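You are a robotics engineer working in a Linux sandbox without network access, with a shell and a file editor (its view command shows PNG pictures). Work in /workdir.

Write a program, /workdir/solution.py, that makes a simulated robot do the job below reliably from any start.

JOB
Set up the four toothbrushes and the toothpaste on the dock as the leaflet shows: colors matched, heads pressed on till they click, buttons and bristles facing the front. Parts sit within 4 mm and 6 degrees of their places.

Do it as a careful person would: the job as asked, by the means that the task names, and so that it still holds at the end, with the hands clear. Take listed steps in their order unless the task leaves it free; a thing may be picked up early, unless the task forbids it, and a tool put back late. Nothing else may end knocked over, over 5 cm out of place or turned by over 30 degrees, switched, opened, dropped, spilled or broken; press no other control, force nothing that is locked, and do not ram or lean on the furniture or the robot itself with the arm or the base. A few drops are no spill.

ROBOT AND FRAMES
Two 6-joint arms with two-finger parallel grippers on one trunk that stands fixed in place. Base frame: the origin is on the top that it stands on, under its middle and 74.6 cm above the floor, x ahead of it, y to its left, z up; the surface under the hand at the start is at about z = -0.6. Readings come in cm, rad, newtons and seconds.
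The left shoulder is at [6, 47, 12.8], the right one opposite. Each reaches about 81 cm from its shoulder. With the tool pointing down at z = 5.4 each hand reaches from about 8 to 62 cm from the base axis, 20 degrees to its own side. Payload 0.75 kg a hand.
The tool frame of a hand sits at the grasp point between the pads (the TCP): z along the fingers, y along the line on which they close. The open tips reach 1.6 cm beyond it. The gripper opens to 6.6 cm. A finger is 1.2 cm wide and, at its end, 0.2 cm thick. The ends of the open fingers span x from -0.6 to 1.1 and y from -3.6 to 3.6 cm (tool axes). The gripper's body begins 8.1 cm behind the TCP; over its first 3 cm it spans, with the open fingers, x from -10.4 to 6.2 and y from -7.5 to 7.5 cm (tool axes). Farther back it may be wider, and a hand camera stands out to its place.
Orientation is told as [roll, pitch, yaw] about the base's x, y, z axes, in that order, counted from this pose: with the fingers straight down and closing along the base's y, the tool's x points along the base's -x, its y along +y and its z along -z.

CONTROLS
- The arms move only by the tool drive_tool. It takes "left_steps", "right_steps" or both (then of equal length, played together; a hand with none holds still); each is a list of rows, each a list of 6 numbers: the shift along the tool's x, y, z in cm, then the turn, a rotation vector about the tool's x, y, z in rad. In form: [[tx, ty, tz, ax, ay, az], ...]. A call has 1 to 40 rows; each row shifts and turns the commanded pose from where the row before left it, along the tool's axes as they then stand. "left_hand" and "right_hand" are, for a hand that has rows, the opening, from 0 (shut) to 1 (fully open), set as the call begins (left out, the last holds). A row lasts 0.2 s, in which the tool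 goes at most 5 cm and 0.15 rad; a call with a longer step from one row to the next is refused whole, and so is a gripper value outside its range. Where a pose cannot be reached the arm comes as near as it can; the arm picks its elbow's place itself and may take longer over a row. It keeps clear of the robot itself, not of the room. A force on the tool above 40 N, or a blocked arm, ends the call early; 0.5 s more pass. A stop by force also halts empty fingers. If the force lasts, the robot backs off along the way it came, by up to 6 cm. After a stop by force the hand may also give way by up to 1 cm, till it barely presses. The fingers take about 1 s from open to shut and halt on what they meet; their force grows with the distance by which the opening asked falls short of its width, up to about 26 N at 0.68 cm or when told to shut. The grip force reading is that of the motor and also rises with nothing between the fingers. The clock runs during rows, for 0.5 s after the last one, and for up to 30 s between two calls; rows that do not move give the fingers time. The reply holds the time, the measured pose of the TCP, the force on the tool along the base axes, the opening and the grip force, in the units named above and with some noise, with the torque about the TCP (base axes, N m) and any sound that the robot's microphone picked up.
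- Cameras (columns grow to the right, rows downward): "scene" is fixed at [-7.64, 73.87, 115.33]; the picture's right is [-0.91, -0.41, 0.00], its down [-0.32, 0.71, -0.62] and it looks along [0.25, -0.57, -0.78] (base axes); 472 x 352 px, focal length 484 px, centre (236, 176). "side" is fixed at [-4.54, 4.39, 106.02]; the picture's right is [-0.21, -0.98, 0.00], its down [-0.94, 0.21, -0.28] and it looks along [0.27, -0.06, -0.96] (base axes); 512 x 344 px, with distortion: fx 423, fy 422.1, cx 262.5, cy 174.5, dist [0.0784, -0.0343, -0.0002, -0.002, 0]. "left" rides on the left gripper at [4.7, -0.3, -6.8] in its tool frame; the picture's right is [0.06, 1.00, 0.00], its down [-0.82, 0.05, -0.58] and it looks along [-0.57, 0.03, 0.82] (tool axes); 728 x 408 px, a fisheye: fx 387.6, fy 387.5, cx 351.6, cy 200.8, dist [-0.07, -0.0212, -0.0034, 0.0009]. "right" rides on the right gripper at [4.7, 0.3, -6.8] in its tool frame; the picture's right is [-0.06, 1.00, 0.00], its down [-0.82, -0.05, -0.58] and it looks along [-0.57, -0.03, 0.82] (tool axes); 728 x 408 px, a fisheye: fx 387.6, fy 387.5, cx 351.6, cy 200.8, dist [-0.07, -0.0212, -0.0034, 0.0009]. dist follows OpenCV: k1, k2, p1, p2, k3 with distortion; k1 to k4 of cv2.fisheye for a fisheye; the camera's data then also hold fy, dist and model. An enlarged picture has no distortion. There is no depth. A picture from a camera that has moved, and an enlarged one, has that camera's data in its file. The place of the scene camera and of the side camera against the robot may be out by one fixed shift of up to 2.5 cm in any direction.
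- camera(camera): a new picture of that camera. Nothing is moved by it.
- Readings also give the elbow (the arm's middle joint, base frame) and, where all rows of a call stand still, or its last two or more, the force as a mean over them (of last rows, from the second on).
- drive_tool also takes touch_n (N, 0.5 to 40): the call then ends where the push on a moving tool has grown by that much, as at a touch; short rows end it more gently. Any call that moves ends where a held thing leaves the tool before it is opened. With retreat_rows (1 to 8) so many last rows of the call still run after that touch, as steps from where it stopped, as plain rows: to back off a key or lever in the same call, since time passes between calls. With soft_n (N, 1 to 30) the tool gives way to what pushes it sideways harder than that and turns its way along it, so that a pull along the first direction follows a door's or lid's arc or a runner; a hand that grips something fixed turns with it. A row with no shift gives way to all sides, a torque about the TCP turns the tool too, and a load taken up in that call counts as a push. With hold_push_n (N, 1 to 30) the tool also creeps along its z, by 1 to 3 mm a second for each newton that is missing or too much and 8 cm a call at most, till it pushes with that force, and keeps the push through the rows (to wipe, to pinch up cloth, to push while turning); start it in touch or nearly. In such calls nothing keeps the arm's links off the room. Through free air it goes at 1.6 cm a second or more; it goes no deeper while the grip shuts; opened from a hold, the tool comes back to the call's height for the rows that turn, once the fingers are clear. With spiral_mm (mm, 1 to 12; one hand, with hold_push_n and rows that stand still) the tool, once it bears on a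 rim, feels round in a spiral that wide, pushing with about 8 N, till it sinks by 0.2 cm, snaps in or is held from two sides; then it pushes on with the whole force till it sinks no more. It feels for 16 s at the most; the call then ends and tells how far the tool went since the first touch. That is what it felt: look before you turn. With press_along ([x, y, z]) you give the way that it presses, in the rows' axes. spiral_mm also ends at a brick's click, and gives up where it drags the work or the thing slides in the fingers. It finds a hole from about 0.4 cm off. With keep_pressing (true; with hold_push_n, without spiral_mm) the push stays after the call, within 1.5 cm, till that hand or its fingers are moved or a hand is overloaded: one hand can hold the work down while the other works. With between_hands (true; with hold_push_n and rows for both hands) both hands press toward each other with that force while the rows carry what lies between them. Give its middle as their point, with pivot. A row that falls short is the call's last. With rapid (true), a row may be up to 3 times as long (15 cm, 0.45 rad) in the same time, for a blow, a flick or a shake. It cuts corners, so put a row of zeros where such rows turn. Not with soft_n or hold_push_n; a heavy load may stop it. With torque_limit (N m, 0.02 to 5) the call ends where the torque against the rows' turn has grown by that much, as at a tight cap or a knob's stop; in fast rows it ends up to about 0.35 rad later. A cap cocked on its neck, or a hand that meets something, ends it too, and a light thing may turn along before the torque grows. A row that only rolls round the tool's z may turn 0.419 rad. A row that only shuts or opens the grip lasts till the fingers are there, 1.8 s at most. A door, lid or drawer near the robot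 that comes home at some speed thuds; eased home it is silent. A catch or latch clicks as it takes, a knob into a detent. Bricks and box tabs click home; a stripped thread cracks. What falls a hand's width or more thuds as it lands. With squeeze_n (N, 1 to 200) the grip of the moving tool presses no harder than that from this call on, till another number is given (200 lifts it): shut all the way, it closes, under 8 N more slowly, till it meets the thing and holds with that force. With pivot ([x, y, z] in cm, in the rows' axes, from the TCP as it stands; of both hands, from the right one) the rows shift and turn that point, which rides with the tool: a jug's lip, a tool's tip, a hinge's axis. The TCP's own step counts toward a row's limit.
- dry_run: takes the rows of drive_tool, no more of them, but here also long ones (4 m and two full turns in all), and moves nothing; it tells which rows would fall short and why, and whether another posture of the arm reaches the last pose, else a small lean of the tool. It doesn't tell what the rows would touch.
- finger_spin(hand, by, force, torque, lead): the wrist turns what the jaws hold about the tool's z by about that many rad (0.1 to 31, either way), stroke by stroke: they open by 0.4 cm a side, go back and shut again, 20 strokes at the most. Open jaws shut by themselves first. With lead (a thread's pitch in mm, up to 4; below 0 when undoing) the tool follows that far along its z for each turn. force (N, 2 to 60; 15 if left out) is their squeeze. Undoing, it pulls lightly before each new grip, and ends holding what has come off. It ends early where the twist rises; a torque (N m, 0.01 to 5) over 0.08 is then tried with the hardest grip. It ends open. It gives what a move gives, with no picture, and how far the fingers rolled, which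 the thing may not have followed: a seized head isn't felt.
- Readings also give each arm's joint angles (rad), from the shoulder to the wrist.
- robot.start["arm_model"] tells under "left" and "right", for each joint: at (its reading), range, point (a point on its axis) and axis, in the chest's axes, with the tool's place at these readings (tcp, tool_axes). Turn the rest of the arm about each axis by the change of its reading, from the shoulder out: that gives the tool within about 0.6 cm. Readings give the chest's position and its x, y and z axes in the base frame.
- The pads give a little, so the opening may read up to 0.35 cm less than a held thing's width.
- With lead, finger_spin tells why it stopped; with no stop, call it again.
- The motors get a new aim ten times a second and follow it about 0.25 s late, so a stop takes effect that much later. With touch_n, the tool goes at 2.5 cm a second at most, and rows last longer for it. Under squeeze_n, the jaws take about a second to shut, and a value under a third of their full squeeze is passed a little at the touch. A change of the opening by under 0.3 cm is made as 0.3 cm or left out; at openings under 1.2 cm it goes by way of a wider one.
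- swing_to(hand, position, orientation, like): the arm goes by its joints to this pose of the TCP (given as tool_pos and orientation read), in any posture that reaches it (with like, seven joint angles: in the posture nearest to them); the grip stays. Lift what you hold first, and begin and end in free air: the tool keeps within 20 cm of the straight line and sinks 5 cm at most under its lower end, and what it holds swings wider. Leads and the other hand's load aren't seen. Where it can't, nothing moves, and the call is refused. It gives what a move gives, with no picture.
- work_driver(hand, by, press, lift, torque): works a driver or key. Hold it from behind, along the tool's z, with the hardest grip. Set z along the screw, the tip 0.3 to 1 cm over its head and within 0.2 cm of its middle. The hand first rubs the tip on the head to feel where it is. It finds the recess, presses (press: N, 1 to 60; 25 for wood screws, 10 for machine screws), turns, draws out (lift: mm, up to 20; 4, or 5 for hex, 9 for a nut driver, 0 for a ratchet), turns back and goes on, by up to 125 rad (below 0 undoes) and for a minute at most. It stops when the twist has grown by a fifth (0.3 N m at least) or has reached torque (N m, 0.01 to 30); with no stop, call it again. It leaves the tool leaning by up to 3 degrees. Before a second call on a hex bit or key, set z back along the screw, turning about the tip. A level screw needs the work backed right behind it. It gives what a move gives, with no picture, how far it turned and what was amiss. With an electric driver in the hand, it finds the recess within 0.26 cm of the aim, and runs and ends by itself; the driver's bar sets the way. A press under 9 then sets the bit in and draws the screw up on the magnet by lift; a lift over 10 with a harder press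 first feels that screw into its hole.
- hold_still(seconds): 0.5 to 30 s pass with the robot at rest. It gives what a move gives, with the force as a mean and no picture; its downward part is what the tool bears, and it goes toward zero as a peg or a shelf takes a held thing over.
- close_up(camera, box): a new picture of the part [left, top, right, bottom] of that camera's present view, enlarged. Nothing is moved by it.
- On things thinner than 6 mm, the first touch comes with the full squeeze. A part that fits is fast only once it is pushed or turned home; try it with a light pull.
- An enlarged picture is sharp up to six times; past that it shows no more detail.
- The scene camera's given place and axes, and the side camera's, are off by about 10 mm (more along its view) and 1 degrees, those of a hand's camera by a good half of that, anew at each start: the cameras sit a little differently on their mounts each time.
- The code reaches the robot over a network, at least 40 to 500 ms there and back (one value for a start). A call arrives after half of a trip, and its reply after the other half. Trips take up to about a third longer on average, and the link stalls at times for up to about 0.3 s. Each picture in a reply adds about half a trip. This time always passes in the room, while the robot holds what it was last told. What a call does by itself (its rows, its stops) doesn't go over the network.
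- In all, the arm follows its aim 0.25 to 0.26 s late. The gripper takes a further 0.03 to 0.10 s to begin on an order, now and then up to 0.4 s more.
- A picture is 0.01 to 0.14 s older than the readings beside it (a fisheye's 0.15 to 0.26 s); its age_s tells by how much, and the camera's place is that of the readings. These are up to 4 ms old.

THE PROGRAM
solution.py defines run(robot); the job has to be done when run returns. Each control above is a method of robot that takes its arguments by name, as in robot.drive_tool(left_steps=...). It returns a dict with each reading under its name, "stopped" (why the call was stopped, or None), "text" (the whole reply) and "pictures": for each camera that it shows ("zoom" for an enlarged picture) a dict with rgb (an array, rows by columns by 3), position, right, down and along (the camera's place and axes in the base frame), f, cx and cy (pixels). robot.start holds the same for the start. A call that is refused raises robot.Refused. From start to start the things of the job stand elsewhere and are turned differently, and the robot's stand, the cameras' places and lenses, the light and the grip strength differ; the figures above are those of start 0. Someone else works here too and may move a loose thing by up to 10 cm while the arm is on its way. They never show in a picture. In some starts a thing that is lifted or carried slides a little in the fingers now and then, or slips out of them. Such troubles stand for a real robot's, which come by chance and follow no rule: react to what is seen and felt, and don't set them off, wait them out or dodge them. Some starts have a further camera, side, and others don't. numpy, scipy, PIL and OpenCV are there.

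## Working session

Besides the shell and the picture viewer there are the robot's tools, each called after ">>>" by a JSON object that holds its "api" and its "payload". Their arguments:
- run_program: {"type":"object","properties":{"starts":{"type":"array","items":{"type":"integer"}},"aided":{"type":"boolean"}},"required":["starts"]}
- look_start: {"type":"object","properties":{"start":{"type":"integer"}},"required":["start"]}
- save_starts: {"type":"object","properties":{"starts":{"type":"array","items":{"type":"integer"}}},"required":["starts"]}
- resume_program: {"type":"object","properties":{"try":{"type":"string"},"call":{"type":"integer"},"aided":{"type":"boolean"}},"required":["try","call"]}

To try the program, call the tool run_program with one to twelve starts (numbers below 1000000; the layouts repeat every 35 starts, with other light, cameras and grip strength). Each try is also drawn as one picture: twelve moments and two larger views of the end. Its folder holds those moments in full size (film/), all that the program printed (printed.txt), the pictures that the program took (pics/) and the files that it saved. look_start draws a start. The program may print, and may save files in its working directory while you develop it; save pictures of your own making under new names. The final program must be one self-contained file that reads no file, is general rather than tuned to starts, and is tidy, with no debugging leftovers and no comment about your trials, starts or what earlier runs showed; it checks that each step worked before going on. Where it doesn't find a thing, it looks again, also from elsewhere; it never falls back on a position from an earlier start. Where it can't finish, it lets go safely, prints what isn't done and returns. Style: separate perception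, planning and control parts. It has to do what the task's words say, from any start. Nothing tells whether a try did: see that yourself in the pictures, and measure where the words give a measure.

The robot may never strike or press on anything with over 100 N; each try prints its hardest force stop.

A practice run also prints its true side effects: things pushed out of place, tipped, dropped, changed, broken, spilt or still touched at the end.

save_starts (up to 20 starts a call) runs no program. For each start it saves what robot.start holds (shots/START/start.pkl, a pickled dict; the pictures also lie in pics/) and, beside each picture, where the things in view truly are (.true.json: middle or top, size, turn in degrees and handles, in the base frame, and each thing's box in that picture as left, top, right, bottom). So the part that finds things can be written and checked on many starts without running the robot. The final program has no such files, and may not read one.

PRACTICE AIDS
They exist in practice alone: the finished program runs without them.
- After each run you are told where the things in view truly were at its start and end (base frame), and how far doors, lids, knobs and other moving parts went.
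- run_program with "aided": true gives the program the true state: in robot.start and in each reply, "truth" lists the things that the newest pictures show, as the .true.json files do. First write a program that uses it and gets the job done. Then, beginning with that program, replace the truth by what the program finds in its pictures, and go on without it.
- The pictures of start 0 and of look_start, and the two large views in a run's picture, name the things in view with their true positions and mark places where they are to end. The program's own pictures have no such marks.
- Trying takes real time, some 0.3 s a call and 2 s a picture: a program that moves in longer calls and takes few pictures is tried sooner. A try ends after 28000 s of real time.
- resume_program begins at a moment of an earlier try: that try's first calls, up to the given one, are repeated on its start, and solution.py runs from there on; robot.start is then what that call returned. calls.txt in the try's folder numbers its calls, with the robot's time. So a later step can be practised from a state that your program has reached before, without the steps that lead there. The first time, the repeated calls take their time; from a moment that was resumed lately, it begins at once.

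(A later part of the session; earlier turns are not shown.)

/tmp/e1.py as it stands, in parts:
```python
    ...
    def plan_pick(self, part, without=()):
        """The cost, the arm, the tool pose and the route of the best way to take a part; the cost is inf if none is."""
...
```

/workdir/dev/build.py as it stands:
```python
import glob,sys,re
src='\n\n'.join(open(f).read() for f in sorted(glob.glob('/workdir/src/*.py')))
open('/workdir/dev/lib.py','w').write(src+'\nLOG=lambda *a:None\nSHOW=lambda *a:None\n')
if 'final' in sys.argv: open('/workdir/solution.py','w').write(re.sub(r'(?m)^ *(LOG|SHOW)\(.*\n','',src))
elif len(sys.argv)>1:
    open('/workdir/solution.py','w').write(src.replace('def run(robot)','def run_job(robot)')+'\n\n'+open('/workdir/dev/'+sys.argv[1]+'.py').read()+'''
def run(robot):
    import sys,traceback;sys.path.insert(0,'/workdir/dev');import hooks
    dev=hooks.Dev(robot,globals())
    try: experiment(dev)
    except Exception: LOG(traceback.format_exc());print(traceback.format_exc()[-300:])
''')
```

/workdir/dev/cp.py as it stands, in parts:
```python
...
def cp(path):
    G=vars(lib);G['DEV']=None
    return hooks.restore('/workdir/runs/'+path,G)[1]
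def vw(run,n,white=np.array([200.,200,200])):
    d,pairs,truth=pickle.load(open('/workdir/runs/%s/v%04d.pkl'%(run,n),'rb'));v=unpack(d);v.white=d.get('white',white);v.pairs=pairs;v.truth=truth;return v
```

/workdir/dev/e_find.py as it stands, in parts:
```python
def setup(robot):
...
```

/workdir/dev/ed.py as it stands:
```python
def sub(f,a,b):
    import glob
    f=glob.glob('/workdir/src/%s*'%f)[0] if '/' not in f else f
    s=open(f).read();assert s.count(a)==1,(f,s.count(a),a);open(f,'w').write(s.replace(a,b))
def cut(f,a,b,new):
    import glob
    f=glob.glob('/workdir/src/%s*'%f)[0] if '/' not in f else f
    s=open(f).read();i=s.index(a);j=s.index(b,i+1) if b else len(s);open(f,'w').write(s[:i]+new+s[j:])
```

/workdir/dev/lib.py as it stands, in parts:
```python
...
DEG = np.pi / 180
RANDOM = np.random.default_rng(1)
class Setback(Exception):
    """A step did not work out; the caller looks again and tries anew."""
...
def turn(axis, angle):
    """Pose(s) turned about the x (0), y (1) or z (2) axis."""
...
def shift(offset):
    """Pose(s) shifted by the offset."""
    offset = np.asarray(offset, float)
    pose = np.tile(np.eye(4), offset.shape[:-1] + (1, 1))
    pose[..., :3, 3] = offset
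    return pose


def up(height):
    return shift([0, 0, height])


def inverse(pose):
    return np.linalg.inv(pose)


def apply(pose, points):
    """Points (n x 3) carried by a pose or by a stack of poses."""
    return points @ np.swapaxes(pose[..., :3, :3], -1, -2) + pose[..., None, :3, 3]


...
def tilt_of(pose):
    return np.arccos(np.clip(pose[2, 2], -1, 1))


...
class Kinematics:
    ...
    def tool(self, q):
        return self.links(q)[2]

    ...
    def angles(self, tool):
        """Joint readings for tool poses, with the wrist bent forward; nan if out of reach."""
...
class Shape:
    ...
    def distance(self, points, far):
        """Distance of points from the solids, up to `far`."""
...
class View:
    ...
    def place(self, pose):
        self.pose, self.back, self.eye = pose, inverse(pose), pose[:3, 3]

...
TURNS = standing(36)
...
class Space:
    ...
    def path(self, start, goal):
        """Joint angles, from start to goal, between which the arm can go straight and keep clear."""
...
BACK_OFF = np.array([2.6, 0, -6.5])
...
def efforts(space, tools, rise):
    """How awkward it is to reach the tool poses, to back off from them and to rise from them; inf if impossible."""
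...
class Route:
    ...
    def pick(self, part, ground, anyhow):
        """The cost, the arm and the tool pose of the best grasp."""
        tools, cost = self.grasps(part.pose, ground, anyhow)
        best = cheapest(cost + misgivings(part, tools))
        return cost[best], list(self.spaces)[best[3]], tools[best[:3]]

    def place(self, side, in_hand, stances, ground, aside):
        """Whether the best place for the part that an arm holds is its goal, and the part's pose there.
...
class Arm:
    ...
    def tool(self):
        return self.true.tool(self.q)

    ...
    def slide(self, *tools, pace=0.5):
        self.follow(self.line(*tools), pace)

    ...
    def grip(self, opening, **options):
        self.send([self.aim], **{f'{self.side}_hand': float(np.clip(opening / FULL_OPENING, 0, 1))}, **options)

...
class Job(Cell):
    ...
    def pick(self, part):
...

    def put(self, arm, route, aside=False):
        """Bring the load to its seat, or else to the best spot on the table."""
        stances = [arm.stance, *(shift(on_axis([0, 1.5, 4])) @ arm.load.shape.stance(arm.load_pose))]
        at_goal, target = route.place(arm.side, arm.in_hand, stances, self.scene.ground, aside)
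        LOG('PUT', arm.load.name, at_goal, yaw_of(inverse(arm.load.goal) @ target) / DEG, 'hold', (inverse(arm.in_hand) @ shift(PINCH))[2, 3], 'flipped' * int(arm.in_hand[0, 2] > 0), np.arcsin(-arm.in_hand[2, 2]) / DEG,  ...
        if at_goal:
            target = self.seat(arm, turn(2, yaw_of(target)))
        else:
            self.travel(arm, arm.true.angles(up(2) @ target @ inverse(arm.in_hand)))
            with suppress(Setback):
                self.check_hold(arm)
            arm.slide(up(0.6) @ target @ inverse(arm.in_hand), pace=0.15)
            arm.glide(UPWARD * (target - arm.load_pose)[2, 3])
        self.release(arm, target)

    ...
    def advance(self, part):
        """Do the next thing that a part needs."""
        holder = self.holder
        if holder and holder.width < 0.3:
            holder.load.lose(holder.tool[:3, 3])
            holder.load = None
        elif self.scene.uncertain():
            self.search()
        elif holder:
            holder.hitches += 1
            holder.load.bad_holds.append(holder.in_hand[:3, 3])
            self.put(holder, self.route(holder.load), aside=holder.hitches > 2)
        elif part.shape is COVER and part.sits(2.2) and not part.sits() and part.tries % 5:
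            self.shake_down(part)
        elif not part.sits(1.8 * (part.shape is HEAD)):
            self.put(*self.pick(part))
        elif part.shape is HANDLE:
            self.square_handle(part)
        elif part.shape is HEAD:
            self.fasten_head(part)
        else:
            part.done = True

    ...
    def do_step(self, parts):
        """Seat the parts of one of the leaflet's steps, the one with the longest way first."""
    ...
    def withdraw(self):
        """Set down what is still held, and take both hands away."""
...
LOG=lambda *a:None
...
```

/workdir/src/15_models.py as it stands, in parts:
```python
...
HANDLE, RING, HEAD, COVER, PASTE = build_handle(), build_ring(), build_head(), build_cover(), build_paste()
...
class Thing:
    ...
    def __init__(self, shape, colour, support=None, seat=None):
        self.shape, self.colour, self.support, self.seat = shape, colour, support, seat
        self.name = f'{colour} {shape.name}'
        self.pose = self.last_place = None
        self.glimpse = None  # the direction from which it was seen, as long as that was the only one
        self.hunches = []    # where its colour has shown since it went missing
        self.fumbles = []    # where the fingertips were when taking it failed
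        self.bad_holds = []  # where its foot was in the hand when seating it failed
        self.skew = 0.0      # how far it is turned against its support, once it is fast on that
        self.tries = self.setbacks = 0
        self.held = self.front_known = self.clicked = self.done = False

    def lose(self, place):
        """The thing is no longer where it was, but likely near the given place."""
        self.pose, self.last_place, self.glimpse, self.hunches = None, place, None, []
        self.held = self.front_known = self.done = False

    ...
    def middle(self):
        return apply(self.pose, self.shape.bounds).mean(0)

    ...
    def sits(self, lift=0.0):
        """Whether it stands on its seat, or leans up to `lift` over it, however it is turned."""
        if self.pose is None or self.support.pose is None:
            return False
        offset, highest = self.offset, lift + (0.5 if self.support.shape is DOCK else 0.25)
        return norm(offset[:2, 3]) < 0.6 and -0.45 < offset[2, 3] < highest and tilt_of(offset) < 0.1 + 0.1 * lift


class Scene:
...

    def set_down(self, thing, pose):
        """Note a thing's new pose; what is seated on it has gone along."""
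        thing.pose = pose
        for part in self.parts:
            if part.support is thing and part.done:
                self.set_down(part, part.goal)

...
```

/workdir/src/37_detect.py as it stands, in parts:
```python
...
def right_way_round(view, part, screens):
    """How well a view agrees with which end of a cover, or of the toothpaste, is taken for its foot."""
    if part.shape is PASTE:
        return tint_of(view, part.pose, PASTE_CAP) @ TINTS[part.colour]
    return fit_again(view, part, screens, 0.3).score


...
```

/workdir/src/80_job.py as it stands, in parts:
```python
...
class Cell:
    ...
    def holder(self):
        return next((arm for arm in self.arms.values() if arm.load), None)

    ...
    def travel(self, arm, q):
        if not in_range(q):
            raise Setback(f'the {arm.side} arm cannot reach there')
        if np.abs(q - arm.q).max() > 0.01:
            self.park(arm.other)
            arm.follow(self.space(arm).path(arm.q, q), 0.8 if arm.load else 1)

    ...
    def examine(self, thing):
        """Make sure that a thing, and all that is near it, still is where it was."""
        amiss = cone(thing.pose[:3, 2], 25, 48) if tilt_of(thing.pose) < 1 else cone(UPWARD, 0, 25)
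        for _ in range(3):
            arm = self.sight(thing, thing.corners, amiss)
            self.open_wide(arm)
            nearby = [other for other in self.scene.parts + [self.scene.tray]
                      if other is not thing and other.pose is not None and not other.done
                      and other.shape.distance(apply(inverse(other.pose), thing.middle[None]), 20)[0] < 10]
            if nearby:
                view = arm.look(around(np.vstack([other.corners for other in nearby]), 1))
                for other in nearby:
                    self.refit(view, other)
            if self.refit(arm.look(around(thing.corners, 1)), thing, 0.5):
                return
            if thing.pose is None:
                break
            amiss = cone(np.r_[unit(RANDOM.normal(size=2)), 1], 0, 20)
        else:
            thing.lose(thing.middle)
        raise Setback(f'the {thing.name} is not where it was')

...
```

```bash
cd /workdir; cat >> /tmp/e1.py <<'EOF'
sub('90','''    def put(self, arm, route, aside=False):''','''    def make_room(self, part, cost):
        """Set a loose neighbour aside, if both it and then the part can be taken for less than the cost."""
        for other in self.scene.loose_near(part):
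            if (other in self.scene.parts and not other.set_aside and not other.sits(2.2)
                    and self.plan_pick(part, [other])[0] < cost and self.plan_pick(other)[0] < cost):
                other.set_aside = True
                self.put(*self.pick(other), aside=True)
                raise Setback(f'the {other.name} was in the way')

    def put(self, arm, route, aside=False):''')
sub('90','aside=holder.hitches > 2)','aside=holder.load is not part or holder.hitches > 2)')
sub('15','self.held = self.front_known = self.clicked = self.done = False','self.held = self.front_known = self.set_aside = self.clicked = self.done = False')
sub('15','''    def set_down(self, thing, pose):''','''    def loose_near(self, thing):
        """The other things round a thing that have not come to their final place."""
        return [other for other in self.parts + [self.tray]
                if other is not thing and other.pose is not None and not other.done
                and other.shape.distance(apply(inverse(other.pose), thing.middle[None]), 20)[0] < 10]

    def set_down(self, thing, pose):''')
cut('80','''            nearby = [other for other in self.scene.parts + [self.scene.tray]''','''            if nearby:''','''            nearby = self.scene.loose_near(thing)
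''')
EOF
PYTHONPATH=dev python3 /tmp/e1.py && python3 dev/build.py && time python3 dev/mock.py '055_start152' ; grep -n "PICK\|SETBACK\|CHECKPOINT" runs/055_start152/log.txt | cut -c1-150 | head -60; cat dev/cp.py
```

```text
blue: button -0 deg, bristles -0 deg, clicked
pink: button -0 deg, bristles -0 deg, clicked
green: button -0 deg, bristles -0 deg, clicked
orange: button -0 deg, bristles -0 deg, clicked
All parts are in their places.
055_start152 sim 945 cpu 24 {'PICK': 18, 'TWIST': 6, 'SETBACK': 0} {'handle': 0.8, 'ring': 0.6, 'head': 5.9, 'cover': 3.6, 'toothpaste': 1.0} []
238: 237  418.0    43 CHECKPOINT setup
252: 244  432.0    44 PICK orange handle 0.638 left 1 pitch 77.746 [41.645 17.666 11.497] [-0.622  0.333  1.546 -0.198  1.127  1.193]
259: 252  444.8    44 SETBACK the left arm was stopped: stopped in row 7 (left hand): the held thing left the tool; the commanded pose is now the meas
291: 285  502.3    50 PICK orange handle 12.958 left 5 pitch 57.978 [23.04  43.813  2.689] [ 0.021  0.065  2.415 -0.197  1.142  0.424]
296: 293  516.1    51 SETBACK the left arm was stopped: stopped in row 8 (left hand): the force on the tool passed its limit at 50 N (the readings are
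309: 300  525.6    52 PICK blue handle 0.344 left 1 pitch 51.947 [33.628 23.     6.992] [-1.005  0.404  1.736  0.526  1.407 -2.44 ]
339: 324  576.8    53 CHECKPOINT blue handle
352: 331  589.0    54 PICK green handle 0.428 left 1 pitch 51.991 [44.13  27.519  6.999] [-0.272  0.615  1.368 -0.468  1.573  2.356]
385: 356  629.9    55 CHECKPOINT green handle
399: 364  642.8    56 SETBACK something near the pink handle has moved
411: 376  655.2    57 PICK orange handle 4.274 left 1 pitch 50.04 [23.145 43.563  1.755] [-0.15   0.227  2.303 -0.051  1.253 -0.09 ]
472: 420  737.8    59 CHECKPOINT orange handle
478: 425  746.4    60 PICK pink handle 0.813 left 1 pitch 77.912 [28.706 32.42  11.542] [-0.542 -0.34   2.358 -0.072  0.869  0.326]
526: 461  807.5    62 CHECKPOINT pink handle
537: 465  812.0    62 PICK blue ring 0.515 right 1 pitch 59.588 [ 19.855 -29.338   3.572] [ 0.469 -0.025  2.485  0.582  0.998 -2.32 ]
568: 489  851.0    65 CHECKPOINT blue ring
578: 493  855.7    65 PICK pink ring 0.427 right 1 pitch 59.885 [ 22.224 -18.667   3.472] [ 0.729  0.144  2.248  0.7    0.879 -1.976]
603: 513  885.2    68 CHECKPOINT pink ring
612: 517  891.1    68 PICK green ring 0.572 right 1 pitch 59.882 [ 18.574 -34.673   3.603] [ 0.435 -0.014  2.466  0.312  1.158 -2.671]
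643: 541  928.8    71 CHECKPOINT green ring
651: 545  933.9    72 PICK orange ring 0.426 right 1 pitch 59.739 [ 21.044 -23.975   3.55 ] [ 0.64   0.119  2.283  0.554  1.048 -2.278]
682: 569  968.2    74 CHECKPOINT orange ring
693: 574  972.5    75 PICK blue head 4.838 right 1 pitch 65.324 [ 17.457 -22.198   2.695] [ 0.833 -0.049  2.514  0.689  0.663  1.387]
778: 637 1069.1    82 SETBACK the blue head does not go on
873: 701 1198.9    86 CHECKPOINT blue head
883: 706 1204.3    87 PICK pink head 2.895 right 1 pitch 59.99 [ 12.942 -33.434   5.168] [ 1.514 -0.163  2.567 -0.372  1.187  2.717]
973: 763 1292.9    90 CHECKPOINT pink head
984: 768 1297.4    91 PICK green head 0.339 right 1 pitch 75.584 [ 16.893 -17.345   5.239] [ 1.327 -0.025  2.307 -0.311  0.728  1.125]
1078: 829 1384.2    95 CHECKPOINT green head
1086: 834 1389.3    95 PICK orange head 1.333 right 1 pitch 67.213 [ 16.593 -27.082   2.976] [ 0.785  0.002  2.419  0.378  0.997 -2.381]
1150: 877 1455.3    97 CHECKPOINT orange head
1157: 879 1458.0    98 CHECKPOINT green handle
1162: 883 1463.1    99 PICK clear cover 3.538 right 5 pitch 70.136 [ 34.42  -26.1     6.233] [ 0.439  0.192  1.988  0.373  1.088 -1.97 ]
1179: 900 1490.8   100 PICK clear cover 0.31 left 1 pitch 79.745 [12.588 -6.008  7.295] [-1.407  0.632  1.188 -0.15   1.183  1.06 ]
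1217: 929 1540.5   103 CHECKPOINT clear cover
1223: 933 1550.3   103 PICK clear cover 0.522 left 1 pitch 70.478 [ 22.147 -11.756   6.283] [-1.373  0.788  0.965  0.199  1.038 -0.583]
1275: 977 1632.8   108 CHECKPOINT clear cover
1281: 981 1642.9   109 PICK clear cover 0.631 right 1 pitch 69.888 [  4.735 -20.713   6.094] [ 1.382  0.     2.264  0.317  1.101 -2.226]
1321:1011 1688.4   111 CHECKPOINT clear cover
1325:1013 1692.2   111 PICK clear cover 0.308 right 1 pitch 69.966 [ 47.426 -28.799   6.363] [ 0.551  0.371  1.703 -0.41   1.009  1.514]
1359:1039 1730.3   113 CHECKPOINT clear cover
1364:1042 1738.0   113 PICK teal toothpaste 1.197 left 1 pitch 51.694 [35.695 33.145  2.271] [-0.195  0.022  2.574 -1.506  0.379 -1.036]
1391:1066 1785.4   115 CHECKPOINT teal toothpaste
"""load a checkpoint and views of a run offline"""
from sv import *
import hooks
def cp(path):
    G=vars(lib);G['DEV']=None
    return hooks.restore('/workdir/runs/'+path,G)[1]
def vw(run,n,white=np.array([200.,200,200])):
    d,pairs,truth=pickle.load(open('/workdir/runs/%s/v%04d.pkl'%(run,n),'rb'));v=unpack(d);v.white=d.get('white',white);v.pairs=pairs;v.truth=truth;return v
real	0m24.744s
user	0m24.362s
sys	0m0.514s
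```

```bash
cd /workdir/dev; ls ../runs/055_start152/cp* | head -5; cat > /tmp/t1.py <<'EOF'
import sys,time; sys.path.insert(0,'/workdir/dev')
from cp import *
j=cp('055_start152/cp0324.pkl')
for p in j.scene.things: p.set_aside=False
P={p.name:p for p in j.scene.parts}
o=P['orange handle'];t=P['teal toothpaste']
print(o.pose,t.pose)
t0=time.time()
print(j.plan_pick(o)[:2],time.time()-t0)
for other in j.scene.loose_near(o):
    if other in j.scene.parts: print(other.name,j.plan_pick(o,[other])[:2],j.plan_pick(other)[:2],time.time()-t0)
import glob
for f in sorted(glob.glob('/workdir/runs/055_start152/v10[34]*.pkl')):
    n=int(f[-8:-4]);v=vw('055_start152',n)
    for s,pose in v.pairs:
        if 'paste' in str(getattr(s,'name',s)) and pose is not None:
            r=[]
            for q in (pose,pose@up(PASTE.height)@turn(0,np.pi)):
                t.pose=q;r.append(right_way_round(v,t,[]))
            print(n,np.round(r,2),'tilt',tilt_of(pose)/DEG)
EOF
python3 /tmp/t1.py
```

```text
../runs/055_start152/cp0237.pkl
../runs/055_start152/cp0324.pkl
../runs/055_start152/cp0356.pkl
../runs/055_start152/cp0420.pkl
../runs/055_start152/cp0461.pkl
[[ 0.011  0.046  0.999 16.462]
 [ 0.5    0.865 -0.046 43.795]
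 [-0.866  0.5   -0.013  1.555]
 [ 0.     0.     0.     1.   ]] [[ 1.     0.    -0.004 30.384]
 [-0.     1.     0.001 40.443]
 [ 0.004 -0.001  1.     0.153]
 [ 0.     0.     0.     1.   ]]
(np.float64(14.90018958055327), 'left') 0.8269782066345215
teal toothpaste (np.float64(2.646450008840448), 'left') (np.float64(0.2851086452452602), 'left') 1.017643690109253
1042 [0.  1.1] tilt 88.30621116049852
1045 [-0.   1.1] tilt 87.88781335570191
```

```bash
cd /workdir; cat dev/e_step.py; cat dev/steps.txt dev/limit.txt dev/resume.txt; cat dev/hooks.py; cat src/70_control.py
```

```text
exec(open('/workdir/dev/e_find.py').read())
def experiment(robot):
    c=setup(robot)
    n=eval(open('/workdir/dev/steps.txt').read())
    if n==5: c.do_all();c.withdraw();LOG('END',[p.name for p in c.scene.parts if not p.done]);print('END')
    else:
        for i in n: c.do_step(c.scene.steps[i])
5
7000,25
/workdir/runs/042_start22/cp0103.pkl
"""development hooks: logging and saving of views"""
import sys,pickle,time,traceback,numpy as np,cv2
np.set_printoptions(precision=3,suppress=True,linewidth=200)
class Dev:
    def __init__(s,robot,G):
        s.f=open('log.txt','a');s.G=G;s.n=0;s.line_up=True;s.setbacks=0;s.limit=eval(open('/workdir/dev/limit.txt').read());s.odd=None;s.t=0;s.truth=robot.start.get('truth');s.calls=0;s.robot=robot;s.start=robot.start;s.Refused=robot.Refused
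        G['LOG']=s.log;G['SHOW']=s.show;G['DEV']=s
    def __getattr__(s,name):
        def call(**k):
            s.calls+=1;r=getattr(s.robot,name)(**k);s.t=r.get('time_s',s.t);s.truth=r.get('truth',s.truth);s.last=r
            odd=[l for l in r['text'].split('\n') if l.strip() and not l.startswith(('stops so far','time_s','left_','right_','chest ','right joints','left joints'))]
            if odd and odd!=getattr(s,'odd',None) and name!='close_up' or 'ound' in r['text'] and name=='close_up' and 'round' not in r['text']: s.log('ODD',name,odd)
            if s.t>s.limit[0] or s.setbacks>s.limit[1]: s.limit=(9e9,9e9);raise SystemError('dev limit')
            return r
        return call
    def log(s,*a):
        s.setbacks+=a[0]=='SETBACK'
        print('%4d %6.1f %5.0f'%(s.calls,s.t,time.process_time()),*[round(float(x),3) if isinstance(x,(float,np.floating)) else x for x in a],file=s.f,flush=True)
    def show(s,tag,view,*pairs):
        same=getattr(s,'shown',None) is view if 'shown' in vars(s) else False
        im=s.im=s.im if same else view.rgb[...,::-1].copy();s.shown=view
        for (shape,pose),col in zip(pairs,[(0,255,0),(0,0,255),(255,255,0),(0,255,255)]*9):
            if pose is None: continue
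            e,_=s.G['visible_edges'](view,shape,pose,())
            for u in view.project(s.G['apply'](pose,e[:,:3])): cv2.circle(im,tuple(int(a) for a in np.round(u*8)),10,col,-1,cv2.LINE_AA,3)
        cv2.drawContours(im,cv2.findContours(view.free,cv2.RETR_LIST,cv2.CHAIN_APPROX_SIMPLE)[0],-1,(255,0,255),1)
        cv2.imwrite('v%04d_%s.jpg'%(s.calls,tag.replace(' ','_')),im)
        pickle.dump((s.pack(view),[(a.name,b) for a,b in pairs],s.truth),open('v%04d.pkl'%s.calls,'wb'))
    def pack(s,v): return dict(rgb=cv2.imencode('.png',v.rgb)[1],free=cv2.imencode('.png',v.free)[1],f=v.f,centre=v.centre,pose=v.pose,q=getattr(v,'q',None),side=getattr(v,'side',None),white=v.white)
    def save(s,obj,tag=''):
        """checkpoint: pickle with shapes, robot and classes by name"""
        G=s.G;names={id(v):k for k,v in G.items() if isinstance(v,G['Shape']) or (isinstance(v,type) and v.__module__==G['Shape'].__module__)}
        class P(pickle.Pickler):
            def persistent_id(p,o):
                if o is s: return 'DEV'
                if id(o) in names: return names[id(o)]
                if isinstance(o,np.ndarray) and o.dtype==np.uint8 and o.size>1e5: return ('im',cv2.imencode('.jpg' if o.ndim==3 else '.png',o,[cv2.IMWRITE_JPEG_QUALITY,98] if o.ndim==3 else [])[1].tobytes())
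        with open('cp%04d.pkl'%s.calls,'wb') as f: P(f).dump((s.calls,obj))
        s.log('CHECKPOINT',tag)
    def load(s):
        import os
        if s.start.get('time_s',1)==0: return None
        s.calls,obj=restore(open('/workdir/dev/resume.txt').read().strip(),s.G);return obj
def restore(path,G):
    class U(pickle.Unpickler):
        def persistent_load(u,k): return G.get(k) if isinstance(k,str) else cv2.imdecode(np.frombuffer(k[1],np.uint8),-1)
    return U(open(path,'rb')).load()
def compare(s,thing,pose):
    """truth minus estimate, for aided runs"""
    G=s.G
    if not s.truth or vars(s).get('W') is None: return ''
    key={'head':'brush head','cover':'head cover'}.get(thing.shape.name,thing.shape.name)
    m=(pose@G['up'](thing.shape.height/2))[:3,3];T=[(G['apply'](s.W,np.array([t['centre']]))[0]-m,t) for t in s.truth if key in t['name']]
    T=[a for a in T if G['norm'](a[0])<2]
    if not T: return ''
    d,t=T[0];return '| T %s tilt %s'%(d.round(2),t['tilt'])+(' dyaw %.1f'%np.degrees(G['wrap'](np.radians(t['yaw'])+G['yaw_of'](s.W)-G['yaw_of'](pose))) if t['tilt']<10 and key in('brush head','handle','dock') else '')
Dev.compare=compare
# ======================================================================================
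# Control
# ======================================================================================

BASE_HEIGHT = up(0.6)  # the base frame over the table, roughly; the calibration finds the rest


def read_camera(picture):
    pose = shift(picture['position'])
    pose[:3, :3] = Rotation.from_matrix(np.array([picture['right'], picture['down'], picture['along']]).T).as_matrix()
    return BASE_HEIGHT @ pose


class Softness:
    """Tells how far an arm's soft joints stop short of their aims, and learns it better with each move."""

    # For each joint, in mrad: outright, for each N m of weight, by friction, and by friction for each N m.
    USUAL = np.array([[0, 0, 2, 0], [0, 2.7, 5.2, 1.1], [0, 2.3, 3, 0.8],
                      [0, 10, 2.5, 0], [0, 10, 2.5, 0], [0, 0, 2.4, 0]])

    def __init__(self, kinematics):
        self.kinematics, self.rates = kinematics, self.USUAL / 1000
        self.information = np.eye(4) * (2.5 / (0.3 * self.USUAL + [1.5, 0.01, 0.5, 0.01]))[:, None] ** 2

    def strains(self, q, way):
        elbow, wrist, tool = self.kinematics.links(q[..., None, :] + np.vstack([np.eye(6), np.zeros(6)]) * 1e-4)
        energy = 0.088 * (elbow[..., 2, 3] - tool[..., 2, 0]) + 0.083 * wrist[..., 2, 3] + 0.034 * tool[..., 2, 3]
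        torque = (energy[..., :6] - energy[..., 6:]) / 1e-4
        return np.stack(np.broadcast_arrays(1, torque, way, way * np.abs(torque)), -1)

    def aim(self, q, way):
        """The aim that brings joints which go the given ways to the angles q."""
        return q + (self.strains(q, way) * self.rates).sum(-1)

    def learn(self, q, way, shortfall):
        strains = self.strains(q, way)[..., None]
        self.information += strains @ strains.swapaxes(1, 2)
        self.rates += np.linalg.solve(self.information, strains)[..., 0] * np.clip(shortfall, -0.008, 0.008)[:, None]


class Arm:
    """One arm with its gripper and camera.  `aim` is the commanded pose of its tool, `q` the posture that is read."""

    def __init__(self, robot, side):
        self.robot, self.side = robot, side
        self.lens = robot.start['pictures'][side]
        shoulder = np.add(robot.start['arm_model'][side]['point'][1], robot.start['chest position'])
        mount = inverse(self.read_tool(robot.start)) @ read_camera(self.lens)
        self.nominal = Kinematics(shoulder + BASE_HEIGHT[:3, 3], mount)  # as the robot takes the arm to be
        self.true = self.nominal                                         # as its camera shows it to be
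        self.aim, self.way, self.softness = None, np.zeros(6), Softness(self.nominal)
        self.other = None
        self.white = np.ones(3)
        self.load = self.in_hand = self.stance = None  # what it holds, its pose in the tool's frame, how it rested
        self.hitches = 0                               # how often putting this load down has failed
        self.note(robot.start)

    def read_tool(self, reply):
        pose = shift(reply[f'{self.side}_tool_pos'])
        pose[:3, :3] = Rotation.from_euler('xyz', reply[f'{self.side}_orientation']).as_matrix()
        return BASE_HEIGHT @ pose @ DOWN

    def note(self, reply):
        self.reply = reply
        self.q = self.nominal.angles(self.read_tool(reply))
        self.width, self.force = reply[f'{self.side}_width'], reply[f'{self.side}_force']
        if self.load and 'snap' in str(reply.get('heard')):
            self.load.clicked = True

    @property
    def tool(self):
        return self.true.tool(self.q)

    @property
    def load_pose(self):
        return self.tool @ self.in_hand

    def take_aim(self):
        """Command the present posture outright: the aim is not known at the start or after either arm's stop."""
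        q = self.softness.aim(self.q, 0)
        self.aim = self.nominal.tool(q)
        pose = inverse(BASE_HEIGHT) @ self.aim @ DOWN
        try:
            self.note(self.robot.swing_to(
                hand=self.side, position=pose[:3, 3].tolist(), like=np.insert(q * MIRROR[self.side], 2, 0).tolist(),
                orientation=Rotation.from_matrix(pose[:3, :3]).as_euler('xyz').tolist()))
        except self.robot.Refused:
            self.aim = self.nominal.tool(self.q)

    def send(self, aims, **options):
        """Play the aims, each in one row unless that would be too long."""
        rows = []
        for aim in aims:
            step = to_twist(inverse(self.aim) @ aim)
            for left in range(1 + int(max(norm(step[:3]) / 4.8, norm(step[3:]) / 0.145)), 0, -1):
                step = to_twist(inverse(self.aim) @ aim) / left
                rows.append(step[:3].round(2).tolist() + step[3:].round(4).tolist())
                self.aim = self.aim @ from_twist(rows[-1])
        for first in range(0, len(rows), 40):
            try:
                self.note(self.robot.drive_tool(**{f'{self.side}_steps': rows[first:first + 40]}, **options))
                reason = self.reply['stopped'] or 'out of reach' * ('out of reach' in self.reply['text'])
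            except self.robot.Refused as refusal:
                reason = repr(refusal)
            if reason:
                self.take_aim()
                self.other.take_aim()
                raise Setback(f'the {self.side} arm was stopped: {reason}')

    def follow(self, path, pace=1.0):
        """Go through the joint angles of a path, easing in and out."""
        path = np.vstack([np.linspace(a, b, 12, endpoint=False) for a, b in zip(path, path[1:])] + [path[-1]])
        poses = self.nominal.tool(path)
        steps = to_twist(inverse(poses[:-1]) @ poses[1:])
        swings = np.abs(np.diff(path, axis=0)).max(1)
        effort = np.max([norm(steps[:, :3]) / 3.6, norm(steps[:, 3:]) / 0.115, swings / 0.2], 0)
        progress = np.r_[0, np.cumsum(effort + 1e-9)] / pace
        count = int(progress[-1] + 3)
        speeds = np.minimum(np.minimum(np.arange(1, count + 1) / 2, (count - 0.5 - np.arange(count)) / 3), 1)
        marks = np.r_[np.cumsum(speeds) / speeds.sum(), 1]
        q = np.array([np.interp(marks * progress[-1], progress, joint) for joint in path.T]).T
        ways, turning_point = [], self.q
        for row in q:
            moved = np.abs(row - turning_point) > 0.001
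            self.way = np.where(moved, np.sign(row - turning_point), self.way)
            turning_point = np.where(moved, row, turning_point)
            ways.append(self.way)
        self.send(self.nominal.tool(self.softness.aim(q, np.array(ways))))
        LOG('    short', self.side, pace, ((path[-1] - self.q) * 1000).round().astype(int), self.way.astype(int), (self.true.tool(path[-1]) - self.tool)[:3, 3].round(2))
        self.softness.learn(self.q, self.way, path[-1] - self.q)

    def line(self, *tools):
        """Joint angles along straight lines from the present pose through the given ones."""
        poses = np.vstack([between(a, b, np.linspace(0.2, 1, 5)) for a, b in zip((self.tool,) + tools, tools)])
        path = np.vstack([self.q, self.true.angles(poses)])
        if not np.abs(np.diff(path, axis=0)).max() < 0.7:
            raise Setback(f'the {self.side} arm cannot go straight there')
        return path

    def slide(self, *tools, pace=0.5):
        self.follow(self.line(*tools), pace)

    def glide(self, *offsets):
        """Shift the aim by one offset after another, slowing toward the end of each."""
        aims = [self.aim]
        for offset in offsets:
            left = np.linspace(1, 0, 4 + int(norm(offset)))[1:] ** 2
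            aims += list(shift(np.outer(1 - np.r_[left, 0], offset)) @ aims[-1])
        self.send(aims[1:])

    def come_again(self, retreat, correction):
        """Draw back and come the same way again, a little aside: on a short move alone the joints would stick."""
        self.glide(retreat + correction, -retreat)

    def give(self, force):
        """How far the hand yields to a force (N) from below."""
        return force * Softness.USUAL[:, 1] / 1000 @ self.true.levers(self.q, TIPS)[:, 2] ** 2 / 100

    def bear_down(self, tool, force):
        """Aim so that the hand, held in this pose, presses straight down with the force (N)."""
        q = self.true.angles(tool)
        torque = -force * self.true.levers(q, np.zeros(3))[:, 2] / 100
        self.way = np.sign(self.true.angles(up(-0.1) @ tool) - q) * (force > 0)
        aim = self.nominal.tool(self.softness.aim(q, self.way) + Softness.USUAL[:, 1] / 1000 * torque)
        self.send(between(self.aim, aim, [1 / 3, 2 / 3, 1]))

    def grip(self, opening, **options):
        self.send([self.aim], **{f'{self.side}_hand': float(np.clip(opening / FULL_OPENING, 0, 1))}, **options)

    def balls(self):
        """Balls that cover the hand as it is, with its load."""
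        balls = hand_balls(self.width)
        if self.load:
            heights = np.arange(0.35, self.load.shape.height, 1.0)
            balls = np.vstack([balls, np.c_[apply(self.in_hand, on_axis(heights)), self.load.shape.radius(heights)]])
        return balls

    def sees(self, q, points):
        """Which points the camera has in its picture, past the fingers and the load, from each of the postures."""
        window = View({'rgb': np.zeros((114, 142, 3)), 'f': 100, 'cx': 71, 'cy': 57}, self.true.mount, self.white)
        for corners in finger_hulls(self.width) + ([apply(self.in_hand, self.load.shape.corners)] if self.load else []):
            window.paint(window.free, corners, 0)
        return window.shows(apply(inverse(self.true.tool(q)), points))

    def look(self, points=None, breadth=0.54):
        """A view through the hand's camera: enlarged round the points, or else a share of its whole breadth."""
        height, width = self.lens['rgb'].shape[:2]
        pixels = np.c_[self.lens['cx'] + np.array([-0.5, 0.5]) * breadth * width, [0, height]]
        if points is not None:
            local = apply(inverse(self.true.camera(self.q)), points)
            angle = np.minimum(np.arctan2(norm(local[:, :2]), local[:, 2]), 1.2)
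            bent = angle * np.polyval([*self.lens['dist'][::-1], 1], angle ** 2)
            pixels = unit(local[:, :2]) * bent[:, None] * self.lens['f'] + [self.lens['cx'], self.lens['cy']]
        low = np.clip(pixels.min(0) - 8, 0, [width - 80, height - 80])
        high = np.clip(pixels.max(0) + 8, low + 80, [width, height])
        picture = self.robot.close_up(camera=self.side, box=[int(edge) for edge in (*low, *high)])['pictures']['zoom']
        self.q = self.nominal.angles(read_camera(picture) @ inverse(self.nominal.mount))
        view = View(picture, self.true.camera(self.q), self.white)
        for corners in finger_hulls(self.width):
            view.paint(view.free, apply(self.tool, corners), 0, 0.008 * view.f)
        return view
```

```bash
cd /workdir; cat dev/e_find.py; cat > dev/e_paste.py <<'EOF'
exec(open('/workdir/dev/e_find.py').read())
def experiment(robot):
    c=setup(robot)
    part=c.scene.steps[4][0]
    arm,route=c.pick(part)
    space=route.spaces[arm.side]
    poses=(route.poses[1:,::3]@up(1.9)@turn(0,0)).reshape(-1,4,4)
    best=None
    for lean in (90,70,50):
        cand=np.array([p@turn(1,lean*DEG)@up(-4)@t for p in up(4*np.cos(lean*DEG))@poses for t in TURNS[::3]])
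        cost=efforts(space,up(.3)@cand@inverse(arm.in_hand),2)+RANDOM.uniform(0,.3,len(cand))
        if np.isfinite(cost).any(): best=cand[np.argmin(cost)];break
    LOG('LAY',lean,best[:3,3])
    c.travel(arm,arm.true.angles(up(2)@best@inverse(arm.in_hand)))
    arm.slide(up(.3)@best@inverse(arm.in_hand),pace=.2)
    arm.load=None;arm.grip(5.8);arm.slide(arm.tool@shift(BACK_OFF));arm.slide(up(8)@arm.tool)
    part.lose(best[:3,3])
    c.do_step([part]);c.withdraw();print('END')
EOF
python3 dev/build.py e_paste
```

```text
def setup(robot):
    c=DEV.load()
    if c: DEV.W=c.W;return c
    c=Job(robot);c.wake();views=c.calibrate();c.W=None
    if robot.start.get('truth'):
        d=[t for t in robot.start['truth'] if 'dock' in t['name']][0];c.W=c.scene.dock.pose@inverse(upright(*d['centre'][:2],d['yaw']*DEG,d['centre'][2]-2.1))
    DEV.W=c.W
    try: c.search(views)
    finally:
        for p in c.scene.parts: LOG('FOUND',p.name,*([p.middle.round(1),round(tilt_of(p.pose)/DEG),DEV.compare(p,p.pose)] if p.pose is not None else []))
    DEV.save(c,'setup');return c
def experiment(robot): setup(robot)
```

>>> {"api": "run_program", "payload": {"starts": [152,144,145,146,147,148], "aided": true}}

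```text
start 152: the program ran to its end; ended at 204 s after 126 calls; force stops 0; side effects: tb paste is still touched; picture: runs/056_start152/film.png
truly, at the start (base frame, cm): charging dock middle [23.7, 4.2, 1.2], turned -47.0 degrees; toothbrush handle middle [34.0, 23.0, 6.6], turned -140.0 degrees; marker ring middle [19.8, -29.3, 0.8], turned -103.0 degrees; head cover middle [5.2, -21.0, 3.3], turned 141.0 degrees; toothbrush handle middle [29.1, 32.4, 6.6], turned -78.0 degrees; marker ring middle [22.3, -18.6, 0.8], turned -103.0 degrees; head cover middle [47.3, -29.1, 3.3], turned -44.0 degrees; toothbrush handle middle [44.4, 27.1, 6.6], turned -75.0 degrees; marker ring middle [18.5, -34.7, 0.8], turned -103.0 degrees; head cover middle [34.3, -26.5, 3.3], turned 98.0 degrees; toothbrush handle middle [42.0, 17.6, 6.6], turned -91.0 degrees; marker ring middle [21.0, -24.0, 0.8], turned -103.0 degrees; head cover middle [22.3, -11.9, 3.3], turned 130.0 degrees; toothpaste dispenser middle [31.0, 40.2, 6.2], turned -95.0 degrees; brush head middle [17.1, -21.3, 0.7], turned -12.0 degrees; brush head middle [13.1, -33.4, 3.7], turned -103.0 degrees
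truly, at the end (base frame, cm): charging dock middle [23.7, 4.2, 1.2], turned -47.0 degrees; toothbrush handle middle [34.0, 23.0, 6.6], turned -140.0 degrees; marker ring middle [19.8, -29.3, 0.8], turned -103.0 degrees; head cover middle [5.2, -21.0, 3.3], turned 141.0 degrees; toothbrush handle middle [29.1, 32.4, 6.6], turned -78.0 degrees; marker ring middle [22.3, -18.6, 0.8], turned -103.0 degrees; head cover middle [47.3, -29.1, 3.3], turned -44.0 degrees; toothbrush handle middle [44.4, 27.1, 6.6], turned -75.0 degrees; marker ring middle [18.5, -34.7, 0.8], turned -103.0 degrees; head cover middle [34.3, -26.5, 3.3], turned 98.0 degrees; toothbrush handle middle [42.0, 17.6, 6.6], turned -91.0 degrees; marker ring middle [21.0, -24.0, 0.8], turned -103.0 degrees; head cover middle [22.3, -11.9, 3.3], turned 130.0 degrees; toothpaste dispenser middle [31.0, 40.2, 9.6], turned -96.0 degrees; brush head middle [17.1, -21.3, 0.7], turned -12.0 degrees; brush head middle [13.1, -33.4, 3.7], turned -103.0 degrees
line 2526, in experiment
    cost=efforts(space,up(.3)@cand@inverse(arm.in_hand),2)+RANDOM.uniform(0,.3,len(cand))
                       ~~~~~~^~~~~
ValueError: matmul: Input operand 1 has a mismatch in its core dimension 0, with gufunc signature (n?,k),(k,m?)->(n?,m?) (size 0 is different from 4)

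start 144: the program ran to its end; ended at 276 s after 138 calls; force stops 0; side effects: tb paste is still touched; picture: runs/056_start144/film.png
truly, at the start (base frame, cm): charging dock middle [29.3, 1.3, 1.2], turned 67.0 degrees; toothbrush handle middle [19.4, 30.6, 6.6], turned -104.0 degrees; marker ring middle [28.6, -30.9, 0.9], turned -96.0 degrees; head cover middle [16.3, -38.2, 3.3], turned -94.0 degrees; toothbrush handle middle [15.1, 18.4, 6.6], turned -80.0 degrees; marker ring middle [29.9, -19.9, 0.9], turned -96.0 degrees; head cover middle [47.7, -41.5, 3.3], turned 71.0 degrees; toothbrush handle middle [25.3, 27.9, 6.6], turned -126.0 degrees; marker ring middle [28.0, -36.3, 0.9], turned -96.0 degrees; head cover middle [3.8, -16.2, 3.3], turned -83.0 degrees; toothbrush handle middle [31.2, 30.5, 6.6], turned -60.0 degrees; marker ring middle [29.2, -25.4, 0.9], turned -96.0 degrees; head cover middle [35.6, -50.6, 3.3], turned 105.0 degrees; toothpaste dispenser middle [51.4, 25.0, 6.2], turned -87.0 degrees; brush head middle [23.8, -24.8, 3.7], turned -96.0 degrees; brush head middle [30.5, -44.9, -0.1], turned 134.0 degrees
truly, at the end (base frame, cm): charging dock middle [29.3, 1.3, 1.2], turned 67.0 degrees; toothbrush handle middle [19.4, 30.6, 6.6], turned -104.0 degrees; marker ring middle [28.6, -30.9, 0.9], turned -96.0 degrees; head cover middle [16.3, -38.2, 3.3], turned -94.0 degrees; toothbrush handle middle [15.1, 18.4, 6.6], turned -80.0 degrees; marker ring middle [29.9, -19.9, 0.9], turned -96.0 degrees; head cover middle [47.7, -41.5, 3.3], turned 71.0 degrees; toothbrush handle middle [25.3, 27.9, 6.6], turned -126.0 degrees; marker ring middle [28.0, -36.3, 0.9], turned -96.0 degrees; head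 cover middle [3.8, -16.2, 3.3], turned -83.0 degrees; toothbrush handle middle [31.2, 30.5, 6.6], turned -60.0 degrees; marker ring middle [29.2, -25.4, 0.9], turned -96.0 degrees; head cover middle [35.6, -50.6, 3.3], turned 105.0 degrees; toothpaste dispenser middle [51.2, 25.2, 9.4], turned -87.0 degrees; brush head middle [23.8, -24.8, 3.7], turned -96.0 degrees; brush head middle [30.5, -44.9, -0.1], turned 134.0 degrees
line 2526, in experiment
    cost=efforts(space,up(.3)@cand@inverse(arm.in_hand),2)+RANDOM.uniform(0,.3,len(cand))
                       ~~~~~~^~~~~
ValueError: matmul: Input operand 1 has a mismatch in its core dimension 0, with gufunc signature (n?,k),(k,m?)->(n?,m?) (size 0 is different from 4)

start 145: the program ran to its end; ended at 365 s after 171 calls; force stops 0; side effects: tb paste is still touched; picture: runs/056_start145/film.png
truly, at the start (base frame, cm): charging dock middle [29.6, 5.6, 2.0], turned 13.0 degrees; toothbrush handle middle [24.4, 33.6, 7.4], turned -76.0 degrees; marker ring middle [28.6, -33.5, 1.7], turned -99.0 degrees; head cover middle [39.6, -43.7, 1.1], turned -122.0 degrees; toothbrush handle middle [23.0, 21.2, 7.4], turned -66.0 degrees; marker ring middle [30.3, -22.7, 1.7], turned -99.0 degrees; head cover middle [15.9, -29.8, 4.1], turned -129.0 degrees; toothbrush handle middle [50.6, 27.8, 7.4], turned -129.0 degrees; marker ring middle [27.7, -38.9, 1.7], turned -99.0 degrees; head cover middle [36.7, -13.0, 4.1], turned -125.0 degrees; toothbrush handle middle [47.0, 19.0, 7.4], turned -120.0 degrees; marker ring middle [29.5, -28.1, 1.7], turned -99.0 degrees; head cover middle [47.5, -31.9, 4.1], turned -95.0 degrees; toothpaste dispenser middle [30.3, 22.8, 7.0], turned -7.0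 degrees; brush head middle [24.1, -23.0, 1.5], turned 152.0 degrees; brush head middle [22.4, -42.5, 1.1], turned -110.0 degrees
truly, at the end (base frame, cm): charging dock middle [29.6, 5.6, 2.0], turned 13.0 degrees; toothbrush handle middle [24.4, 33.6, 7.4], turned -76.0 degrees; marker ring middle [28.6, -33.5, 1.7], turned -99.0 degrees; head cover middle [39.6, -43.7, 1.1], turned -122.0 degrees; toothbrush handle middle [23.0, 21.2, 7.4], turned -66.0 degrees; marker ring middle [30.3, -22.7, 1.7], turned -99.0 degrees; head cover middle [15.9, -29.8, 4.1], turned -129.0 degrees; toothbrush handle middle [50.6, 27.8, 7.4], turned -129.0 degrees; marker ring middle [27.7, -38.9, 1.7], turned -99.0 degrees; head cover middle [36.7, -13.0, 4.1], turned -125.0 degrees; toothbrush handle middle [47.0, 19.0, 7.4], turned -120.0 degrees; marker ring middle [29.5, -28.1, 1.7], turned -99.0 degrees; head cover middle [47.5, -31.9, 4.1], turned -95.0 degrees; toothpaste dispenser middle [30.3, 22.8, 10.4], turned -6.0 degrees; brush head middle [24.1, -23.0, 1.5], turned 152.0 degrees; brush head middle [22.4, -42.5, 1.1], turned -110.0 degrees
line 2526, in experiment
    cost=efforts(space,up(.3)@cand@inverse(arm.in_hand),2)+RANDOM.uniform(0,.3,len(cand))
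                       ~~~~~~^~~~~
ValueError: matmul: Input operand 1 has a mismatch in its core dimension 0, with gufunc signature (n?,k),(k,m?)->(n?,m?) (size 0 is different from 4)

start 146: the program ran to its end; ended at 355 s after 163 calls; force stops 0; side effects: tb paste is still touched; picture: runs/056_start146/film.png
truly, at the start (base frame, cm): charging dock middle [30.3, -9.9, 2.0], turned -67.0 degrees; toothbrush handle middle [10.6, 9.4, 7.4], turned -70.0 degrees; marker ring middle [37.6, -43.0, 1.7], turned -80.0 degrees; head cover middle [6.8, -29.7, 4.1], turned -158.0 degrees; toothbrush handle middle [15.8, 3.2, 7.4], turned -69.0 degrees; marker ring middle [35.8, -32.1, 1.7], turned -80.0 degrees; head cover middle [52.6, -23.2, 4.1], turned -170.0 degrees; toothbrush handle middle [15.5, 13.4, 7.4], turned -96.0 degrees; marker ring middle [38.6, -48.4, 1.7], turned -80.0 degrees; head cover middle [24.1, -55.9, 4.1], turned 75.0 degrees; toothbrush handle middle [24.7, 19.3, 7.4], turned -118.0 degrees; marker ring middle [36.7, -37.5, 1.7], turned -80.0 degrees; head cover middle [54.4, -45.0, 4.1], turned -174.0 degrees; toothpaste dispenser middle [44.3, -3.3, 7.0], turned -55.0 degrees; brush head middle [32.9, -37.7, 1.5], turned 170.0 degrees; brush head middle [40.7, -59.6, 0.7], turned -1.0 degrees
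truly, at the end (base frame, cm): charging dock middle [30.3, -9.9, 2.0], turned -67.0 degrees; toothbrush handle middle [10.6, 9.4, 7.4], turned -70.0 degrees; marker ring middle [37.6, -43.0, 1.7], turned -80.0 degrees; head cover middle [6.8, -29.7, 4.1], turned -158.0 degrees; toothbrush handle middle [15.8, 3.2, 7.4], turned -69.0 degrees; marker ring middle [35.8, -32.1, 1.7], turned -80.0 degrees; head cover middle [52.6, -23.2, 4.1], turned -170.0 degrees; toothbrush handle middle [15.5, 13.4, 7.4], turned -96.0 degrees; marker ring middle [38.6, -48.4, 1.7], turned -80.0 degrees; head cover middle [24.1, -55.9, 4.1], turned 75.0 degrees; toothbrush handle middle [24.7, 19.3, 7.4], turned -118.0 degrees; marker ring middle [36.7, -37.5, 1.7], turned -80.0 degrees; head cover middle [54.4, -45.0, 4.1], turned -174.0 degrees; toothpaste dispenser middle [44.4, -3.2, 10.1], turned -55.0 degrees; brush head middle [32.9, -37.7, 1.5], turned 170.0 degrees; brush head middle [40.7, -59.6, 0.7], turned -1.0 degrees
line 2526, in experiment
    cost=efforts(space,up(.3)@cand@inverse(arm.in_hand),2)+RANDOM.uniform(0,.3,len(cand))
                       ~~~~~~^~~~~
ValueError: matmul: Input operand 1 has a mismatch in its core dimension 0, with gufunc signature (n?,k),(k,m?)->(n?,m?) (size 0 is different from 4)

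start 147: the program ran to its end; ended at 211 s after 129 calls; force stops 0; side effects: tb paste is still touched; picture: runs/056_start147/film.png
truly, at the start (base frame, cm): charging dock middle [39.3, 0.7, 1.3], turned -108.0 degrees; toothbrush handle middle [33.6, 21.1, 6.7], turned -120.0 degrees; marker ring middle [38.8, -33.9, 0.9], turned -91.0 degrees; head cover middle [17.6, -8.1, 3.4], turned -17.0 degrees; toothbrush handle middle [21.0, 23.6, 6.7], turned -100.0 degrees; marker ring middle [39.0, -22.9, 0.9], turned -91.0 degrees; head cover middle [59.3, -25.4, 3.4], turned 167.0 degrees; toothbrush handle middle [28.8, 33.8, 6.7], turned -110.0 degrees; marker ring middle [38.7, -39.4, 0.9], turned -91.0 degrees; head cover middle [32.2, -38.1, 4.2], turned 138.0 degrees; toothbrush handle middle [24.8, 14.9, 6.7], turned -77.0 degrees; marker ring middle [38.9, -28.4, 0.9], turned -91.0 degrees; head cover middle [24.9, -14.0, 3.4], turned 145.0 degrees; toothpaste dispenser middle [26.0, -1.2, 6.3], turned -88.0 degrees; brush head middle [34.0, -30.0, 0.7], turned -154.0 degrees; brush head middle [20.0, -43.3, 0.0], turned 140.0 degrees
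truly, at the end (base frame, cm): charging dock middle [39.3, 0.7, 1.3], turned -108.0 degrees; toothbrush handle middle [33.6, 21.1, 6.7], turned -120.0 degrees; marker ring middle [38.8, -33.9, 0.9], turned -91.0 degrees; head cover middle [17.6, -8.1, 3.4], turned -17.0 degrees; toothbrush handle middle [21.0, 23.6, 6.7], turned -100.0 degrees; marker ring middle [39.0, -22.9, 0.9], turned -91.0 degrees; head cover middle [59.3, -25.4, 3.4], turned 167.0 degrees; toothbrush handle middle [28.8, 33.8, 6.7], turned -110.0 degrees; marker ring middle [38.7, -39.4, 0.9], turned -91.0 degrees; head cover middle [32.2, -38.1, 4.2], turned 138.0 degrees; toothbrush handle middle [24.8, 14.9, 6.7], turned -77.0 degrees; marker ring middle [38.9, -28.4, 0.9], turned -91.0 degrees; head cover middle [24.9, -14.0, 3.4], turned 145.0 degrees; toothpaste dispenser middle [25.9, -1.3, 9.4], turned -88.0 degrees; brush head middle [34.0, -30.0, 0.7], turned -154.0 degrees; brush head middle [20.0, -43.3, 0.0], turned 140.0 degrees
line 2526, in experiment
    cost=efforts(space,up(.3)@cand@inverse(arm.in_hand),2)+RANDOM.uniform(0,.3,len(cand))
                       ~~~~~~^~~~~
ValueError: matmul: Input operand 1 has a mismatch in its core dimension 0, with gufunc signature (n?,k),(k,m?)->(n?,m?) (size 0 is different from 4)

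start 148: the program ran to its end; ended at 416 s after 178 calls; force stops 0; side effects: tb paste is still touched; picture: runs/056_start148/film.png
truly, at the start (base frame, cm): charging dock middle [18.9, 11.2, 1.2], turned 109.0 degrees; toothbrush handle middle [0.2, 30.0, 6.6], turned -100.0 degrees; marker ring middle [34.3, -22.3, 0.9], turned -80.0 degrees; head cover middle [10.1, -0.1, 3.3], turned 1.0 degrees; toothbrush handle middle [2.4, 19.4, 6.6], turned -40.0 degrees; marker ring middle [32.5, -11.4, 0.9], turned -80.0 degrees; head cover middle [40.4, -24.5, 4.1], turned -173.0 degrees; toothbrush handle middle [14.8, 32.5, 6.6], turned -66.0 degrees; marker ring middle [35.2, -27.7, 0.9], turned -80.0 degrees; head cover middle [21.1, -25.8, 3.3], turned -158.0 degrees; toothbrush handle middle [6.7, 32.2, 6.6], turned -67.0 degrees; marker ring middle [33.4, -16.9, 0.9], turned -80.0 degrees; head cover middle [33.1, 1.4, 3.3], turned -145.0 degrees; toothpaste dispenser middle [4.8, 13.8, 6.2], turned -86.0 degrees; brush head middle [28.0, -17.8, 3.7], turned -80.0 degrees; brush head middle [21.2, -31.8, -0.1], turned 46.0 degrees
truly, at the end (base frame, cm): charging dock middle [18.9, 11.2, 1.2], turned 109.0 degrees; toothbrush handle middle [0.2, 30.0, 6.6], turned -100.0 degrees; marker ring middle [34.3, -22.3, 0.9], turned -80.0 degrees; head cover middle [10.1, -0.1, 3.3], turned 1.0 degrees; toothbrush handle middle [2.4, 19.4, 6.6], turned -40.0 degrees; marker ring middle [32.5, -11.4, 0.9], turned -80.0 degrees; head cover middle [40.4, -24.5, 4.1], turned -173.0 degrees; toothbrush handle middle [14.8, 32.5, 6.6], turned -66.0 degrees; marker ring middle [35.2, -27.7, 0.9], turned -80.0 degrees; head cover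 middle [21.1, -25.8, 3.3], turned -158.0 degrees; toothbrush handle middle [6.7, 32.2, 6.6], turned -67.0 degrees; marker ring middle [33.4, -16.9, 0.9], turned -80.0 degrees; head cover middle [33.1, 1.4, 3.3], turned -145.0 degrees; toothpaste dispenser middle [4.7, 13.8, 9.6], turned -86.0 degrees; brush head middle [28.0, -17.8, 3.7], turned -80.0 degrees; brush head middle [21.2, -31.8, -0.1], turned 46.0 degrees
line 2526, in experiment
    cost=efforts(space,up(.3)@cand@inverse(arm.in_hand),2)+RANDOM.uniform(0,.3,len(cand))
                       ~~~~~~^~~~~
ValueError: matmul: Input operand 1 has a mismatch in its core dimension 0, with gufunc signature (n?,k),(k,m?)->(n?,m?) (size 0 is different from 4)
```

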